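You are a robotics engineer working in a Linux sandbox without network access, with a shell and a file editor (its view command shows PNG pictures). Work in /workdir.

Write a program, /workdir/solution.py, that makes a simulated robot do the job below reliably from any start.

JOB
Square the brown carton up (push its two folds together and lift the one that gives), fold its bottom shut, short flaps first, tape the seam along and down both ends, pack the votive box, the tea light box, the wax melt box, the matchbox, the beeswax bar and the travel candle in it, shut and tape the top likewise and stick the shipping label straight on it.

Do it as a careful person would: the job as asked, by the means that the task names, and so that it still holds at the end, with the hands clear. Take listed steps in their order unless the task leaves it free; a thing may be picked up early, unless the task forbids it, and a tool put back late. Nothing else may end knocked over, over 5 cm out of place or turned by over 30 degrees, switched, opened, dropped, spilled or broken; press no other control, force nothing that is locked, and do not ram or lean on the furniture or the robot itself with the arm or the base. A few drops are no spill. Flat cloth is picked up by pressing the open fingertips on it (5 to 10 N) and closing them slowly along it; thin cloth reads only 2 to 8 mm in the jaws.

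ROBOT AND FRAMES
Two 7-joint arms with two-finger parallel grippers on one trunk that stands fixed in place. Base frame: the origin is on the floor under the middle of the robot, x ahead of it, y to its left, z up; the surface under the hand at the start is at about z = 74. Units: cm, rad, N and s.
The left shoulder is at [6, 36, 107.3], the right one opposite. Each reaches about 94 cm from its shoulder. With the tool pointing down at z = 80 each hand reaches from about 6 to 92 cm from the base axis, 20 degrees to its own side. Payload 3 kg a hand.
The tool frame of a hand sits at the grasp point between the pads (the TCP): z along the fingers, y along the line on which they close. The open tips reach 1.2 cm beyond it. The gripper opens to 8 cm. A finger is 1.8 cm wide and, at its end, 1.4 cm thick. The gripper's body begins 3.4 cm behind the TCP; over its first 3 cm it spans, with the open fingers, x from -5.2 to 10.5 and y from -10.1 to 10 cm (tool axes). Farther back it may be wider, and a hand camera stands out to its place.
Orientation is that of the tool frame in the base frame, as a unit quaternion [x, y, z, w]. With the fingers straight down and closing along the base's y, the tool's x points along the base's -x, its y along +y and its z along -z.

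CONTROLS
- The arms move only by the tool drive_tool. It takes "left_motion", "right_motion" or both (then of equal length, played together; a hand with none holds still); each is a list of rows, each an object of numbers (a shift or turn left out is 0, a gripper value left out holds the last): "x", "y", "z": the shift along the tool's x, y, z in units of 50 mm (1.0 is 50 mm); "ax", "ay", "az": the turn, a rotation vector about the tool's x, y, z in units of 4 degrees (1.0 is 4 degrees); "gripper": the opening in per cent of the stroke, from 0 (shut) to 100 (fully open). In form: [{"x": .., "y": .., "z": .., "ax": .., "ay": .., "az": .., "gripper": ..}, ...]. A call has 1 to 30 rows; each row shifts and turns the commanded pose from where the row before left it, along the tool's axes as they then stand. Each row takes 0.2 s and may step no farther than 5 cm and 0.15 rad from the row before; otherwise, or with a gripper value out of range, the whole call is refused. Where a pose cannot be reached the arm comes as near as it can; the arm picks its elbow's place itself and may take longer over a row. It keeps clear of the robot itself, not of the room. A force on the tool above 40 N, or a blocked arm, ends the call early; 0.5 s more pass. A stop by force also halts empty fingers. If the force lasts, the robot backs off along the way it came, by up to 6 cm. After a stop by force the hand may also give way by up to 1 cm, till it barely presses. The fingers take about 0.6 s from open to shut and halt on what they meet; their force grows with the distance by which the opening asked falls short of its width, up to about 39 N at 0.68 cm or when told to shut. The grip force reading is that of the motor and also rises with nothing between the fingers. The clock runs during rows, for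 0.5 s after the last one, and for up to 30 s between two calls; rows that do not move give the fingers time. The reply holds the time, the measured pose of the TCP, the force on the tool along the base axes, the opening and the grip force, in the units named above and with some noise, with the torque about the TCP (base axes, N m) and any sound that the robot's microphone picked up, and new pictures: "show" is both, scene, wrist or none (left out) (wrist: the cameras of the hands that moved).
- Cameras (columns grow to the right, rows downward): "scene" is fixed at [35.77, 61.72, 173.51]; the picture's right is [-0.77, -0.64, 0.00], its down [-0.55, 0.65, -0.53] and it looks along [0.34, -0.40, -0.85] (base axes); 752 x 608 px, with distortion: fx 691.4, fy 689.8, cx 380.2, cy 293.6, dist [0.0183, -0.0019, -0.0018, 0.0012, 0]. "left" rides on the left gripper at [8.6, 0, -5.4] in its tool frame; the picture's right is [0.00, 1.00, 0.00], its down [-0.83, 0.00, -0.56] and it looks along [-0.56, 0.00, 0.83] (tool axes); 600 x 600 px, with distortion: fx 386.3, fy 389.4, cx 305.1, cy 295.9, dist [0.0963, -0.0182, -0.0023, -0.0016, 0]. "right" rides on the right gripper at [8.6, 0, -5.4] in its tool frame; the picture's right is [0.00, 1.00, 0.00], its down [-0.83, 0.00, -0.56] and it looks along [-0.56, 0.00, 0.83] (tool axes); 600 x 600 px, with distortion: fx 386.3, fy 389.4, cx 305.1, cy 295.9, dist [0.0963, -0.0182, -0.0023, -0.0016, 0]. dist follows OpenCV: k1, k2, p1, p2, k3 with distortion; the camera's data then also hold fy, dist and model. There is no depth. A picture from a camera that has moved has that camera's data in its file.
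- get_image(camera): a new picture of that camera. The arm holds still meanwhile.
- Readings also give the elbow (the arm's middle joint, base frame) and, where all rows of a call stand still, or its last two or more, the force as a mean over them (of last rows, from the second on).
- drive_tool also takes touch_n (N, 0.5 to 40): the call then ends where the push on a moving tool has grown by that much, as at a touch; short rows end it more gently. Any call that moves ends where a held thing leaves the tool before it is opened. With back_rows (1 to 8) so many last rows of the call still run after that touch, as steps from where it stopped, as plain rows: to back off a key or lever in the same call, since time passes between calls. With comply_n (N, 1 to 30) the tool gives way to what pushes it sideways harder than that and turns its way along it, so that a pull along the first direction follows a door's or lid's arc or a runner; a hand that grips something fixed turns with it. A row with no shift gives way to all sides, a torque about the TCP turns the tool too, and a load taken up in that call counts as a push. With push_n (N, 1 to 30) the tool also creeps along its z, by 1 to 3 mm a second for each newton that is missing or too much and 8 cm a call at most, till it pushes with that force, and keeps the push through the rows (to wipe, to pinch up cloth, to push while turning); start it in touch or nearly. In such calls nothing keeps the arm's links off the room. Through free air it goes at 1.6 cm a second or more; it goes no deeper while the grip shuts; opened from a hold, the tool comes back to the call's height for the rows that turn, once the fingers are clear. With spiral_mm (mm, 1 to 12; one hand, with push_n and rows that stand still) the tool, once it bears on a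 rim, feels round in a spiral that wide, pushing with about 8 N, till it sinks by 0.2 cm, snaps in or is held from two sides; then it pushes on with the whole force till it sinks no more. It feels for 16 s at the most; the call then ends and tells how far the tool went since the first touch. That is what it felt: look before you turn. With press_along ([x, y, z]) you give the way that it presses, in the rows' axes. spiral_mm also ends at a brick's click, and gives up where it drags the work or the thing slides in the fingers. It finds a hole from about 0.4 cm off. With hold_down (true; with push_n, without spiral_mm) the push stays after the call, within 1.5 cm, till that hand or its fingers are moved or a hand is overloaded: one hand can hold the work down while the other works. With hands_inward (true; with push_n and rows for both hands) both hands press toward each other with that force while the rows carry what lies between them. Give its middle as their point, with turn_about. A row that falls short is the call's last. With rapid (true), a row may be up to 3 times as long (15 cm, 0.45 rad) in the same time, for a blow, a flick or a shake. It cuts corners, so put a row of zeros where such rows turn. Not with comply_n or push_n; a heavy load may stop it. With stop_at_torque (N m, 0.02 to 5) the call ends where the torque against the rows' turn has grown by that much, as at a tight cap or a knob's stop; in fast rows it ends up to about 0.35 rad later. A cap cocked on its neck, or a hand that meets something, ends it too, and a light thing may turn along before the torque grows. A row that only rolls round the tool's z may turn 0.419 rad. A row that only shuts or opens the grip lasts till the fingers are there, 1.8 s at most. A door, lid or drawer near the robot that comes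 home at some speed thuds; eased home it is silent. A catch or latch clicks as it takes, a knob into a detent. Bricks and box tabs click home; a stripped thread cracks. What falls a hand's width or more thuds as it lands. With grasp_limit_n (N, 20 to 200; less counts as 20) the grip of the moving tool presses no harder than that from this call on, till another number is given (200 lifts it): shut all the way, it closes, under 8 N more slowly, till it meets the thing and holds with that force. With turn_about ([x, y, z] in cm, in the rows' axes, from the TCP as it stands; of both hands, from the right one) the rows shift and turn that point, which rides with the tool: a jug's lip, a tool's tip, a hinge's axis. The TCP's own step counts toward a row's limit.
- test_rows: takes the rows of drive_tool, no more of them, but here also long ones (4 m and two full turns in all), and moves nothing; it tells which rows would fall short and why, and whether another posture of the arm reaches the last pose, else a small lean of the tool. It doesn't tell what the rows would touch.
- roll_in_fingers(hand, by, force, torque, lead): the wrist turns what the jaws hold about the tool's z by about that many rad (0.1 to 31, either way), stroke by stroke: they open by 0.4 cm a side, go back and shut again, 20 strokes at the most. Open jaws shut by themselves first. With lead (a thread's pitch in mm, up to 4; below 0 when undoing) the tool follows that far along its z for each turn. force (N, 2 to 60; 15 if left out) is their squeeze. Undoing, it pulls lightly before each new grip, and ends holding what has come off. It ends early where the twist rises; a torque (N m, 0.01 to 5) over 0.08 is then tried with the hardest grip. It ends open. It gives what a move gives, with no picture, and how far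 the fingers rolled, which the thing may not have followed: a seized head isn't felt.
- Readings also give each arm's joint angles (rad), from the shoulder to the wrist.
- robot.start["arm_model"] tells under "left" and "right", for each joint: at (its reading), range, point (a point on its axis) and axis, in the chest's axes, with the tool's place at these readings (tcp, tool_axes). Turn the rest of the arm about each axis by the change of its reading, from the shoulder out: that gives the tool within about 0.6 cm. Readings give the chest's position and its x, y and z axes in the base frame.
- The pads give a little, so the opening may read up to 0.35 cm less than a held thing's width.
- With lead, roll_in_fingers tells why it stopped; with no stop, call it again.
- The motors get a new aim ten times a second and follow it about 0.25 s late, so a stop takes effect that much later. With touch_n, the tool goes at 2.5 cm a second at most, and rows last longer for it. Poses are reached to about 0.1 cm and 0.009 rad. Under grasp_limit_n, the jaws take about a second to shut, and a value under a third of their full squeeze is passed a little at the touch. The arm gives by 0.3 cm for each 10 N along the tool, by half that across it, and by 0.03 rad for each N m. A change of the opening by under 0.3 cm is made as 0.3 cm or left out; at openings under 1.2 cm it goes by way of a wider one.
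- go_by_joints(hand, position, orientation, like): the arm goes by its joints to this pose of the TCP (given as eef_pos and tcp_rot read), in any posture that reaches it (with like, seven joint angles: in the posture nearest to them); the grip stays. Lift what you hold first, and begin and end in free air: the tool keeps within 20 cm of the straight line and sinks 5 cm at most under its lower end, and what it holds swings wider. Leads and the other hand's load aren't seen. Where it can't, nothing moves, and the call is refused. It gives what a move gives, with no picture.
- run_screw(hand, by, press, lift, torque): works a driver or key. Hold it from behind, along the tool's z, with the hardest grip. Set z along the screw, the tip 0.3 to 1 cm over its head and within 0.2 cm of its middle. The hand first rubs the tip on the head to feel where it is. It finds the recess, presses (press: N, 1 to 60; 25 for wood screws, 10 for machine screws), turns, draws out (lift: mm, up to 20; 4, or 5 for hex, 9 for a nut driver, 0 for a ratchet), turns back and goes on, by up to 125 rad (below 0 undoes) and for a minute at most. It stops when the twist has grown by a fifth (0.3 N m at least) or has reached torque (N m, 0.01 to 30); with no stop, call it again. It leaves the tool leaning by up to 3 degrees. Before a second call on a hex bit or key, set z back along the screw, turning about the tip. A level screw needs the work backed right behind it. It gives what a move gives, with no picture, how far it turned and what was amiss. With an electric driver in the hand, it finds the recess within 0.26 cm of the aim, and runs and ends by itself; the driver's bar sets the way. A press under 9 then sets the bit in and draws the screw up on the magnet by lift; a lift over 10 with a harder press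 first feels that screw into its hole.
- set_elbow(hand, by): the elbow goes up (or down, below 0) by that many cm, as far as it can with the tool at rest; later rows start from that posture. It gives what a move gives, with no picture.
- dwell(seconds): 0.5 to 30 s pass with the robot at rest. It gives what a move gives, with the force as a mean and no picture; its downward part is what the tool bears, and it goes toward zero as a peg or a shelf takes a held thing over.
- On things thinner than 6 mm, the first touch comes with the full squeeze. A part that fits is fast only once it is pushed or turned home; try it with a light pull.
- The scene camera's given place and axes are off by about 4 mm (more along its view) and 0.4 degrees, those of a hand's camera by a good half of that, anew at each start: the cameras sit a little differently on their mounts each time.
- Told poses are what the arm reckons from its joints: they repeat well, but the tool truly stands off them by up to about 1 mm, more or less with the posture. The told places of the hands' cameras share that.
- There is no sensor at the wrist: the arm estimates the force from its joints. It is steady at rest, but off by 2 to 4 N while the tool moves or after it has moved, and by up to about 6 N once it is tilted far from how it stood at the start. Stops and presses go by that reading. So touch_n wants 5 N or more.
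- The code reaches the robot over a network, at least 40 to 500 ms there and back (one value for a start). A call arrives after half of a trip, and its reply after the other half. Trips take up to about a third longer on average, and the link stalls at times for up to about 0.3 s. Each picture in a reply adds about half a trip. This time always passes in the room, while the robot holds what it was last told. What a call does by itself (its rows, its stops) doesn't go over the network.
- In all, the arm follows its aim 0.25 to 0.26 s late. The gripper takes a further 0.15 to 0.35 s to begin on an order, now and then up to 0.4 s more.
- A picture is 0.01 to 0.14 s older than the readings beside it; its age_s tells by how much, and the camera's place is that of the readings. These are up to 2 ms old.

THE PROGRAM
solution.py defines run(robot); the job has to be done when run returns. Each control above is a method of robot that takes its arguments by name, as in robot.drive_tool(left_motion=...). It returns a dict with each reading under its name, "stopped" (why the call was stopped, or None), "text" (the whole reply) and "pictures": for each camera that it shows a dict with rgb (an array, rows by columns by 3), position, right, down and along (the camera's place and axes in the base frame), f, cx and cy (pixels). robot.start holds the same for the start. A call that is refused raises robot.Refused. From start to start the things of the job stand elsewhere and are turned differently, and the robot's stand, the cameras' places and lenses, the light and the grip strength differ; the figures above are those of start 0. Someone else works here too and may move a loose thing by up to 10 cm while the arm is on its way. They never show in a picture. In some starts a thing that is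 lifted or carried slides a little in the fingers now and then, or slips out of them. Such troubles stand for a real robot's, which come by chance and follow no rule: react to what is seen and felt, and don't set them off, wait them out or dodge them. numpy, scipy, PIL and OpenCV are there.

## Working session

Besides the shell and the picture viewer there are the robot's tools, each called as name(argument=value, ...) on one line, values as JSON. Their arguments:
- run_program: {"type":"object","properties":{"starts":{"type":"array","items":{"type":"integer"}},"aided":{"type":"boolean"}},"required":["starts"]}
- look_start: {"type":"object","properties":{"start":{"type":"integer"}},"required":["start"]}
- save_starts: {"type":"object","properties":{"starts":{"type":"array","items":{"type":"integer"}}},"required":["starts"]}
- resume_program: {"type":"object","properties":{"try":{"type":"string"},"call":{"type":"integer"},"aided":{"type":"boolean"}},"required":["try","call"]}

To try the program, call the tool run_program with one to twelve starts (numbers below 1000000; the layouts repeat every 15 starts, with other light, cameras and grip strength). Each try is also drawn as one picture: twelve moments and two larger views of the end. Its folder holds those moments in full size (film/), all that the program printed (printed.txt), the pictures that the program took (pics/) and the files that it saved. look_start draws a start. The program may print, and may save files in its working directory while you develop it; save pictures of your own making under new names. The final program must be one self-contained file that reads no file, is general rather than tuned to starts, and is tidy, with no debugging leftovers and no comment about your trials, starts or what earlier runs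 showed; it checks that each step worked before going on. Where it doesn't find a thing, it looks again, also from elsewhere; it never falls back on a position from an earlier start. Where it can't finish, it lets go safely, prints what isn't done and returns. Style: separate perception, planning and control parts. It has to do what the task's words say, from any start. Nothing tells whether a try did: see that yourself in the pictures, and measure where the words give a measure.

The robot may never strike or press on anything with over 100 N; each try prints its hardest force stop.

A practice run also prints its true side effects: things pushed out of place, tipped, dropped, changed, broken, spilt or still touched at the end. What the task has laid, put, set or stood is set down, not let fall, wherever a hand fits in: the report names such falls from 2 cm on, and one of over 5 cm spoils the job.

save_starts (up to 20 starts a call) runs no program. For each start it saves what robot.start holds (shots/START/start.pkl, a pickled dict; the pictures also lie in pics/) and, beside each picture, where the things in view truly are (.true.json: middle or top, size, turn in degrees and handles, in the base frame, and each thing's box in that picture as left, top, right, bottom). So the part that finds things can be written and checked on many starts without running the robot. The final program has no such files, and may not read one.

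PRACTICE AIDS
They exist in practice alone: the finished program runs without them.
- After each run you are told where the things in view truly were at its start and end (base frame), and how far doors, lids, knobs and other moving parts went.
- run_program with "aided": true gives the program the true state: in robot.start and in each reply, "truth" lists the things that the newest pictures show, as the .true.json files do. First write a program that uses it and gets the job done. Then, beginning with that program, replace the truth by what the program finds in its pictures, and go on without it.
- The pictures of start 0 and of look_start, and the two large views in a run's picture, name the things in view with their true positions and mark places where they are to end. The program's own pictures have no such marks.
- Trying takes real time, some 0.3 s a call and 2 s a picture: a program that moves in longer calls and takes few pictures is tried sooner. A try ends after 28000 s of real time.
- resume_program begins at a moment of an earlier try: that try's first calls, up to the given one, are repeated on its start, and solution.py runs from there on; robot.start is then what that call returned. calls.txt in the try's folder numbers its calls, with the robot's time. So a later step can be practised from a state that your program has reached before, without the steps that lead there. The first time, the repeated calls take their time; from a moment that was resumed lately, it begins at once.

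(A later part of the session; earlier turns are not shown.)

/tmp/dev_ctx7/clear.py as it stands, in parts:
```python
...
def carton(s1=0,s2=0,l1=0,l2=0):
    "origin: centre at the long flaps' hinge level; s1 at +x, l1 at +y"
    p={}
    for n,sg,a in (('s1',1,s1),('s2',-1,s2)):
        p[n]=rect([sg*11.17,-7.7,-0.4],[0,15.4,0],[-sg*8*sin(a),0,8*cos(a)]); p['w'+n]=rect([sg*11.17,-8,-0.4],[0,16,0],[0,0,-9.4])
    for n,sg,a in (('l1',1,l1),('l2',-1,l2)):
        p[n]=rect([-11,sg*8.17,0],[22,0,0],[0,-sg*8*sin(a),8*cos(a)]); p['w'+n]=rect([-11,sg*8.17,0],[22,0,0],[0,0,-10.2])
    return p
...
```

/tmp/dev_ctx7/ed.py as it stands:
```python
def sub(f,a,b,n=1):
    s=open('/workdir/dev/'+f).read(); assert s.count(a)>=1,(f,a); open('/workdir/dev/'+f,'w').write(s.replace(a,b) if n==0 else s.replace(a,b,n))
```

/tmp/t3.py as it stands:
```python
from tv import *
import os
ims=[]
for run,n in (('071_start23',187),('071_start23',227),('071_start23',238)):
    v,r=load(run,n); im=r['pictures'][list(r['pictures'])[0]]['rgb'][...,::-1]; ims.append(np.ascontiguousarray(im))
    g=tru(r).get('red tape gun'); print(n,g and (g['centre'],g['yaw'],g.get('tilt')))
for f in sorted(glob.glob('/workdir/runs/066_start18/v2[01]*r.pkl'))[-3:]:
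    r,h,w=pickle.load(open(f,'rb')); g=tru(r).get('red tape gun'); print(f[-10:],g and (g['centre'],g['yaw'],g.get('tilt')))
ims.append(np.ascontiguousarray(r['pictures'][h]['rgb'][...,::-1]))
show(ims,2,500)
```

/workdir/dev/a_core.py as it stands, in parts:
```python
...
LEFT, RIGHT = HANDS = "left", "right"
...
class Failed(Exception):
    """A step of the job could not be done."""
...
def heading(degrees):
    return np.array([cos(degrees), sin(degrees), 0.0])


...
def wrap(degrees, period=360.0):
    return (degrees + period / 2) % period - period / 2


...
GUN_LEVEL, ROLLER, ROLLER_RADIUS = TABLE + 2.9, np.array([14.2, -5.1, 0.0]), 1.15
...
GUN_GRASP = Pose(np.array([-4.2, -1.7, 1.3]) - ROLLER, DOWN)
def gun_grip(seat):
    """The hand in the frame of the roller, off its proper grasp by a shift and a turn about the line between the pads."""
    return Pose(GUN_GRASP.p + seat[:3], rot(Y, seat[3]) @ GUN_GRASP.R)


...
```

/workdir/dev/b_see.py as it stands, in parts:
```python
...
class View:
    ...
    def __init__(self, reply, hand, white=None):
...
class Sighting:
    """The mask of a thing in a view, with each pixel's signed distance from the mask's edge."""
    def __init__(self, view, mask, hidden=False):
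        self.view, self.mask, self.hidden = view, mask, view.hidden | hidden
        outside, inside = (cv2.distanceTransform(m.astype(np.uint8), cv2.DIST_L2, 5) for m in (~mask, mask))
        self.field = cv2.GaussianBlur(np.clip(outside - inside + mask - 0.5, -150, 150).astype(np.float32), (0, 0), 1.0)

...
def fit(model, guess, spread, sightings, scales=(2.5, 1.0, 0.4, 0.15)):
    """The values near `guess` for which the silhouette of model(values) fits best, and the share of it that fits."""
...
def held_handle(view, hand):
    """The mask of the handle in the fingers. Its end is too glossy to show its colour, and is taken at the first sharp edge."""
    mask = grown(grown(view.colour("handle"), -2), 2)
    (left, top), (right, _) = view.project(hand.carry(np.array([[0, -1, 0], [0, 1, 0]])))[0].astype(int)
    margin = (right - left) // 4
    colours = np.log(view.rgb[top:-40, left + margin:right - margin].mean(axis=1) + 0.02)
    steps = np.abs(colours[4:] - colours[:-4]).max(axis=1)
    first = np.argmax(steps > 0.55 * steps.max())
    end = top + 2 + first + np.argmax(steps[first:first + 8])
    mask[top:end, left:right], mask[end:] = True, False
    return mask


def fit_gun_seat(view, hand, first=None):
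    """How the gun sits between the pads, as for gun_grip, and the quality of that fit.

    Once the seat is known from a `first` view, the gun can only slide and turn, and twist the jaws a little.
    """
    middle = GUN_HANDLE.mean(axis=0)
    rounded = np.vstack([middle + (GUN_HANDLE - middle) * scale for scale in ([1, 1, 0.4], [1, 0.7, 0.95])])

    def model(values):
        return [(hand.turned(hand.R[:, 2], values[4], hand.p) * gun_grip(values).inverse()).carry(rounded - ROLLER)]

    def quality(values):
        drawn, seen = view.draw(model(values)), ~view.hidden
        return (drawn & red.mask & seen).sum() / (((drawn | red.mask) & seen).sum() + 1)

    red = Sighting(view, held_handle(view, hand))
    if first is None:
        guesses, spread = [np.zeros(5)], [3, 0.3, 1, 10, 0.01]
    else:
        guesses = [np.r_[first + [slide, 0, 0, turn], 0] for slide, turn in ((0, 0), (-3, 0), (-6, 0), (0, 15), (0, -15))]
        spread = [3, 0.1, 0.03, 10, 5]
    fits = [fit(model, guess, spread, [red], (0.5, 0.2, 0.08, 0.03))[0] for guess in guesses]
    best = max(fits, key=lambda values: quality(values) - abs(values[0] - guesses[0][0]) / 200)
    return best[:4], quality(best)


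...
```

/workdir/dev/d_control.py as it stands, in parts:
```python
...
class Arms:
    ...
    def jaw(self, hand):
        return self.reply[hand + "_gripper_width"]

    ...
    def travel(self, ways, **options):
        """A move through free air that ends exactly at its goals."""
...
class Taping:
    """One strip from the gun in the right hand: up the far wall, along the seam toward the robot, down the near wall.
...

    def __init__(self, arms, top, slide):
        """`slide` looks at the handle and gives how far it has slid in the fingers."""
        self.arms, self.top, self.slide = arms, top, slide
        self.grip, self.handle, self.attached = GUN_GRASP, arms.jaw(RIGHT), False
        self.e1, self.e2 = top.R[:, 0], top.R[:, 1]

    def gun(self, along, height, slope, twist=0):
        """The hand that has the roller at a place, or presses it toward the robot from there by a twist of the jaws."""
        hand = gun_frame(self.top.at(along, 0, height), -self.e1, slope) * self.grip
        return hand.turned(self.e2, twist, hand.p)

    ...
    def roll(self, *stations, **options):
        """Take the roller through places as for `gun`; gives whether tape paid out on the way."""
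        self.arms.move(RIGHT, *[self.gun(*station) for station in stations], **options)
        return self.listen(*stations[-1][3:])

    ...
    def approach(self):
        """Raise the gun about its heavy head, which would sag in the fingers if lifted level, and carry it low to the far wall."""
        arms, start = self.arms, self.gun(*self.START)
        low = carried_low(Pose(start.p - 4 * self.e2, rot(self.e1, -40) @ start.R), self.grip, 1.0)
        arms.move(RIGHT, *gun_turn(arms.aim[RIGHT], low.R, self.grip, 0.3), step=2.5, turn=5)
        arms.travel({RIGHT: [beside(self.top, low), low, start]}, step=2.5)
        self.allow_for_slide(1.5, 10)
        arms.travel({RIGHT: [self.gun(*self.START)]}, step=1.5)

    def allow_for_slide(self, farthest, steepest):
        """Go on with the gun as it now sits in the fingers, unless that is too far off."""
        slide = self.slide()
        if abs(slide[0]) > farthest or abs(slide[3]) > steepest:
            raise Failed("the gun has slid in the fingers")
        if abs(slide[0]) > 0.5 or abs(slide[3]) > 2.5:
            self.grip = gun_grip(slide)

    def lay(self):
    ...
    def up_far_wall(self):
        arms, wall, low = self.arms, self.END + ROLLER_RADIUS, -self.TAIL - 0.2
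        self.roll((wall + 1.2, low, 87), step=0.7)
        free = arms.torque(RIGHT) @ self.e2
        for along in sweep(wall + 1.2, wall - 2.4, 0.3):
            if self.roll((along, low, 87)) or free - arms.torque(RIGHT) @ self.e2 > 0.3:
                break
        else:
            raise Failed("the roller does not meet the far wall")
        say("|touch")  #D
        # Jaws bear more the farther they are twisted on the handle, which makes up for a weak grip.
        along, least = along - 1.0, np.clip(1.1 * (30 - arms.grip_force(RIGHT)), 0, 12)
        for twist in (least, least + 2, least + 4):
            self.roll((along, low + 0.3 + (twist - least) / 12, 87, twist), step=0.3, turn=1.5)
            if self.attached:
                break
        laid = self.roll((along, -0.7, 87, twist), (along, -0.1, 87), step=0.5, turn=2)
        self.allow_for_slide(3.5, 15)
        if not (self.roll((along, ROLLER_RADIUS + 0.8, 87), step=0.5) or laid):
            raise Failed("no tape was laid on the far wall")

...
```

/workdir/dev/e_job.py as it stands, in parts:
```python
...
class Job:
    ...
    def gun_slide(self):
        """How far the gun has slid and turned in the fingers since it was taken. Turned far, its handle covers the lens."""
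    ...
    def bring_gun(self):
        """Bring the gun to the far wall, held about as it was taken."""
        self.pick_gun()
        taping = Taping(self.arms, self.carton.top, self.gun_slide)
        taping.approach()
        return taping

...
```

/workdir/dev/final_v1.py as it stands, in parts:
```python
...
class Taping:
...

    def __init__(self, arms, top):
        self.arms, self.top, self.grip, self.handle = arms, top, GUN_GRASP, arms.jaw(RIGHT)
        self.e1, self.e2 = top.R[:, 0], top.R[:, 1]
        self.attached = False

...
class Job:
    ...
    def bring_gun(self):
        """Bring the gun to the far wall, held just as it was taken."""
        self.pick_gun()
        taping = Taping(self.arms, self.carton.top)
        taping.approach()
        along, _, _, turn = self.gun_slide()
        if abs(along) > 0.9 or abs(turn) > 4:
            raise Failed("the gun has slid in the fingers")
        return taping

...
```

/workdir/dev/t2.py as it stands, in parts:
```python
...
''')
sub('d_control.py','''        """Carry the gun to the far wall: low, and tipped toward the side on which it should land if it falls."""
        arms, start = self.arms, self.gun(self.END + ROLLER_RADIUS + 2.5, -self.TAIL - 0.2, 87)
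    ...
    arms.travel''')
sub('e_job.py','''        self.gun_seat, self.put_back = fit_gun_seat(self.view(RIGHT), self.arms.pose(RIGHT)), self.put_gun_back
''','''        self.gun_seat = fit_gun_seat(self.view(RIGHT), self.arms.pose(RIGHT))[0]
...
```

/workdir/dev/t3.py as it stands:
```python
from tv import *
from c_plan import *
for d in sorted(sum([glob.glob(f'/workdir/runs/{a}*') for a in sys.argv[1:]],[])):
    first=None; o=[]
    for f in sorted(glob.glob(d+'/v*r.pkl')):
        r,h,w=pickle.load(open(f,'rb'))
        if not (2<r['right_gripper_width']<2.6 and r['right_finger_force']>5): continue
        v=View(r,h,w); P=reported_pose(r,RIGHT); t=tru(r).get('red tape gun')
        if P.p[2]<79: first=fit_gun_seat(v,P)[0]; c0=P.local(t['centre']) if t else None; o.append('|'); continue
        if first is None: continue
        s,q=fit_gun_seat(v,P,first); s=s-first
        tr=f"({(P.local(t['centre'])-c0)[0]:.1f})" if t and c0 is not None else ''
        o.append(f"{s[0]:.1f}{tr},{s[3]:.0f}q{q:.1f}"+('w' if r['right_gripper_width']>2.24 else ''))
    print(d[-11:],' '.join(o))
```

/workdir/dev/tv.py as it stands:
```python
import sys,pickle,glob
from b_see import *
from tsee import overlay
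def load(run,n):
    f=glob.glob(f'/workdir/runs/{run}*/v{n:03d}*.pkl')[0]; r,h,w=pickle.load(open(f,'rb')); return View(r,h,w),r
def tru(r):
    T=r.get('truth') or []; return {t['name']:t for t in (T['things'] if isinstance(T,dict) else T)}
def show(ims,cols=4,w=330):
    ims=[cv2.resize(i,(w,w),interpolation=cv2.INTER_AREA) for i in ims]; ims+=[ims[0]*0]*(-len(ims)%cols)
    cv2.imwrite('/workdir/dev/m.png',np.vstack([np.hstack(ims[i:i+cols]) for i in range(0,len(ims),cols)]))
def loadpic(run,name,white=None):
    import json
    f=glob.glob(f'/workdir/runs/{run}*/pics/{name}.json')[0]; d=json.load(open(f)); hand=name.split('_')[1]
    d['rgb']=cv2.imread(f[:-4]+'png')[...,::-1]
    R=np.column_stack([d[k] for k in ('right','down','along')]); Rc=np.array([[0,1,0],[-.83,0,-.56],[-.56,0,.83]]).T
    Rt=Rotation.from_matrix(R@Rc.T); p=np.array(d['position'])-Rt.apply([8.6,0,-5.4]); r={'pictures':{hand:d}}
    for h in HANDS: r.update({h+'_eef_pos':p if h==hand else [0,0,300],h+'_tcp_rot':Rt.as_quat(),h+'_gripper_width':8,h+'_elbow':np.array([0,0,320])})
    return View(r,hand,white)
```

```bash
cd /workdir/dev; cat > t.py <<'E'
from ed import sub
sub('b_see.py','''    """The mask of the handle in the fingers. Its end is too glossy to show its colour, and is taken at the first sharp edge."""''',
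'''    """The mask of the handle in the fingers, and whether its end shows: too glossy for colour, that is the first sharp edge."""''')
sub('b_see.py','''    first = np.argmax(steps > 0.55 * steps.max())
''','''    if steps.max() < 0.4:
        return mask, False
    first = np.argmax(steps > 0.55 * steps.max())
''')
sub('b_see.py','''True, False
    return mask
''','''True, False
    return mask, True
''')
sub('b_see.py','''    red = Sighting(view, held_handle(view, hand))
''','''    mask, end_shows = held_handle(view, hand)
    red = Sighting(view, mask)
''')
sub('b_see.py','''        guesses = [np.r_[first + [slide, 0, 0, turn], 0] for slide, turn in ((0, 0), (-3, 0), (-6, 0), (0, 15), (0, -15))]
''','''        guesses = [np.r_[first + [slide, 0, 0, turn], 0] for slide in ([0] if end_shows else [-3, -6]) for turn in (0, -12, 12)]
''')
sub('b_see.py','''    fits = [fit(model, guess, spread, [red], (0.5, 0.2, 0.08, 0.03))[0] for guess in guesses]
    best = max(fits, key=lambda values: quality(values) - abs(values[0] - guesses[0][0]) / 200)
''','''    best = max((fit(model, guess, spread, [red], (0.5, 0.2, 0.08, 0.03))[0] for guess in guesses), key=quality)
''')
sub('d_control.py','''        laid = self.roll((along, -0.7, 87, twist), (along, -0.1, 87), step=0.5, turn=2)
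        self.allow_for_slide(3.5, 15)
        if not (self.roll((along, ROLLER_RADIUS + 0.8, 87), step=0.5) or laid):
''','''        if not self.roll((along, -0.7, 87, twist), (along, -0.1, 87), (along, ROLLER_RADIUS + 0.8, 87), step=0.5, turn=2):
''')
sub('d_control.py','''    def __init__(self, arms, top, slide):
        """`slide` looks at the handle and gives how far it has slid in the fingers."""
        self.arms, self.top, self.slide = arms, top, slide
        self.grip, self.handle, self.attached = GUN_GRASP, arms.jaw(RIGHT), False
''','''    def __init__(self, arms, top):
        self.arms, self.top, self.grip, self.handle, self.attached = arms, top, GUN_GRASP, arms.jaw(RIGHT), False
''')
sub('d_control.py','''        self.allow_for_slide(1.5, 10)
        arms.travel({RIGHT: [self.gun(*self.START)]}, step=1.5)

    def allow_for_slide(self, farthest, steepest):
        """Go on with the gun as it now sits in the fingers, unless that is too far off."""
        slide = self.slide()
        if abs(slide[0]) > farthest or abs(slide[3]) > steepest:
            raise Failed("the gun has slid in the fingers")
        if abs(slide[0]) > 0.5 or abs(slide[3]) > 2.5:
            self.grip = gun_grip(slide)
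''','''
    def allow_for(self, slide):
        """Go on with the gun as it now sits in the fingers, unless that is too far off."""
        if abs(slide[0]) > 1.5 or abs(slide[3]) > 10:
            raise Failed("the gun has slid in the fingers")
        if abs(slide[0]) > 0.5 or abs(slide[3]) > 2.5:
            self.grip = gun_grip(slide)
            self.arms.travel({RIGHT: [self.gun(*self.START)]}, step=1.5)
''')
sub('e_job.py','''        taping = Taping(self.arms, self.carton.top, self.gun_slide)
        taping.approach()
''','''        taping = Taping(self.arms, self.carton.top)
        taping.approach()
        taping.allow_for(self.gun_slide())
''')
E
./rp t.py; ./rp t3.py 089 087 084 | cut -c1-700; grep -o "C[@0-9]* [^;]*" ../runs/089_start15/log.txt | tail -9 | tr '\n' ';';  grep -o "C[@0-9]* [^;]*" ../runs/089_start29/log.txt | tail -12 | tr '\n' ';'; cat > t.py <<'E'
from tv import *
for d in sys.argv[1:]:
    last=None;o=[]
    for f in sorted(glob.glob('/workdir/runs/'+d+'/v*.pkl')):
        t=tru(pickle.load(open(f,'rb'))[0])
        if 'brown carton' in t and t['brown carton']['centre'][2]>78:
            c=t['brown carton']; e1=heading(wrap(c['yaw'],180)); mid=np.r_[(np.array(c['centre'])-8.2*np.cross(Z,e1))[:2],wrap(c['yaw'],180)/5]
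            if last is None or np.abs(mid-last).max()>0.5: o.append(f"{f[-8:-4]}:{mid[0]:.1f},{mid[1]:.1f},{mid[2]*5:.0f}"); last=mid
    print(d,' '.join(o))
E
cp t.py drift.py; ./rp drift.py 089_start15 089_start29 089_start17 089_start28
```

```text
084_start23 | 0.1(0.0),1q1.0 0.3(-0.0),1q1.0 0.1(0.0),0q1.0 | -0.1(0.1),0q1.0 -0.1(-0.1),0q1.0 -0.1(0.0),-0q1.0
084_start27 | 0.1(-0.1),0q0.9 0.0(-0.1),-0q1.0 -0.3(-0.2),-0q0.9 | 0.1(-0.0),1q1.0 0.1(-0.1),-0q1.0 0.0(-0.1),1q0.9
084_start28 | -0.1(-0.0),-1q1.0 -0.1(-0.1),-2q1.0 -0.1(-0.0),-2q1.0
084_start29 | -0.2(0.0),-1q0.9 -0.1(-0.2),0q0.9 -0.1(0.1),-6q0.9 | -0.2(-0.0),-2q0.9 -0.2(-0.3),-1q1.0w -0.8(-0.1),-13q0.9
087_start29 | 0.1(0.0),-0q1.0 -0.0(-0.2),0q1.0 -0.1(-0.2),1q0.9 0.0(-0.3),1q0.9 -0.1(-0.5),2q0.9 -0.4(-0.5),2q0.9
089_start15 | -0.2(-0.0),-1q0.9 -0.9(-0.7),2q1.0w -0.9(-0.9),2q1.0 -0.9(-0.9),2q1.0 | -0.1(0.0),-0q0.9 -0.2(-0.1),0q0.9w -0.2(-0.3),0q1.0 -0.4(-0.2),-3q0.9 | 0.1(-0.1),0q0.9 -0.4(-0.0),0q0.9w -1.5(-0.2),-5q1.0 -0.6(-0.3),1q0.9
089_start16 | 0.1(-0.2),1q0.9 -0.1(-0.1),0q0.9 0.1(-0.1),0q1.0 -0.2(-0.1),-1q0.9 | | 0.4(-0.2),1q1.0 -0.0(-0.1),0q0.9 -0.2(-0.1),-1q1.0 -0.2(-0.0),0q0.9
089_start17 | -0.0(0.1),0q1.0 -0.1(-0.1),2q0.9w -0.3(-0.4),1q1.0w -0.6(-0.3),-7q0.9 | -0.1(0.1),0q1.0 -0.1(-0.2),2q0.9w 0.2(-0.4),11q1.0 -0.4(-0.5),2q1.0 | -0.0(0.1),0q1.0 -0.3(-0.2),2q0.9w -0.3(-0.3),1q1.0w -0.3(-0.2),-6q1.0
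089_start28 | -0.1(-0.1),-1q1.0 -0.2(-0.1),-1q0.9 -0.3(-0.1),-2q1.0 -0.2(-0.1),-1q1.0 | -0.0(-0.1),-1q1.0 -0.1(-0.0),-1q1.0 -0.2(-0.1),-3q1.0 -0.3(-0.0),-3q1.0
089_start29 | 0.0(0.0),-1q0.9 -0.5(-0.4),0q0.9w -1.0(-0.6),-4q0.9 -0.2(-0.3),-9q0.9 | 0.1(0.1),-0q0.9 -0.7(-0.4),0q0.9w -0.9(-1.1),-0q1.0w -0.2(-0.6),-12q0.9 | -0.0(0.0),-0q0.9 -0.4(-0.3),1q0.9w -0.9(-0.6),-2q1.0w 0.1(-0.4),-6q1.0 | 0.1(0.1),-1q0.9 -0.9(-0.4),-1q0.9w -0.6(-0.5),-0q1.0 -0.9(-0.4),-7q0.9 | 0.0(0.0),-2q0.9 -0.2(0.3),-12q0.9 | | -0.0(0.1),-1q0.9 0.1(0.2),-6q0.9 | -0.0(0.0),-1q0.9 -0.3(0.4),-14q0.9 | | -0.3(0.1),-2q0.9 0.2(0.2),-4q0.9 | -0.1(0.0),-1q0.9 -0.2(0.3),-13q0.9 | -0.0(0.0),-1q1.0 -0.3(0.5),-14q0.9 | -0.1(0.0),-3q0.9 -0.3(0.3),-14q0.9 | -0.3(0.1),-2q0.9 -0.1(0.3),-9q0.9
C69 70,-7,22 s81;C87 63,8,-0 s80;C91 63,8,-1 s80;C106 63,8,-5 s87;C127 64,7,-8 s88;C178 64,8,-9 s88;C201 67,6,-7 s88;C253 67,6,-7 s88;C276 69,4,-6 s88;C374 66,5,-8 s89;C395 62,8,-0 s89;C399 62,8,-0 s89;C414 62,8,1 s89;C455 62,8,1 s89;C579 62,8,1 s89;C597 62,8,0 s89;C618 62,7,-3 s89;C673 62,8,-4 s89;C695 65,4,10 s89;C788 63,4,9 s89;C809 65,2,17 s89;089_start15 084l:64.8,7.7,0 101l:63.6,7.9,-5 127r:64.0,7.1,-8 176l:64.1,7.7,-8 201r:66.6,5.4,-7 251l:66.7,6.1,-7 276r:69.4,3.9,-5
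089_start29 130l:64.7,7.8,0 150l:63.1,8.0,-4 174r:63.4,6.8,-9 247r:65.9,5.1,-8 393l:62.6,7.9,0 591l:61.7,7.7,0 618r:61.6,7.4,-4 670l:61.6,8.1,-4 695r:64.1,4.2,10 785l:62.8,4.3,10 809r:65.4,1.8,17
089_start17 094l:64.7,7.7,0 112l:63.6,7.9,-4 139r:63.8,7.3,-5
089_start28 103l:64.8,7.9,0 121l:63.3,8.0,-4 147r:63.6,7.3,-2 188r:64.4,7.9,1 227l:62.3,7.8,0 270l:62.2,7.1,2 396l:61.4,7.1,1 463r:62.1,6.8,0
```

```bash
cd /workdir; ls; wc -l dev/*.py | tail -80
```

```text
dev
pics
runs
shots
solution.py
start0
   267 dev/a_core.py
   360 dev/b_see.py
     9 dev/build.py
   402 dev/c_plan.py
    33 dev/clear.py
   259 dev/core.py
   642 dev/d_control.py
    64 dev/dbg.py
    70 dev/dbg2.py
     9 dev/drift.py
   516 dev/e_job.py
     2 dev/ed.py
  1949 dev/final_v1.py
    48 dev/kin.py
     8 dev/last.py
    27 dev/layouts.py
   119 dev/lib.py
    47 dev/mock.py
     0 dev/mock_extra.py
    16 dev/mont.py
    14 dev/moves.py
    38 dev/stats.py
    13 dev/stats2.py
   493 dev/steps.py
   135 dev/steps_old.py
   493 dev/steps_v2.py
    17 dev/sum.py
     9 dev/t.py
   140 dev/t2.py
    14 dev/t3.py
    45 dev/tplan.py
    29 dev/tsee.py
    18 dev/tv.py
    25 dev/x_crease.py
    22 dev/x_crease2.py
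    19 dev/x_drop.py
    16 dev/x_label.py
    18 dev/x_roller.py
    20 dev/x_wall.py
  6425 total
```

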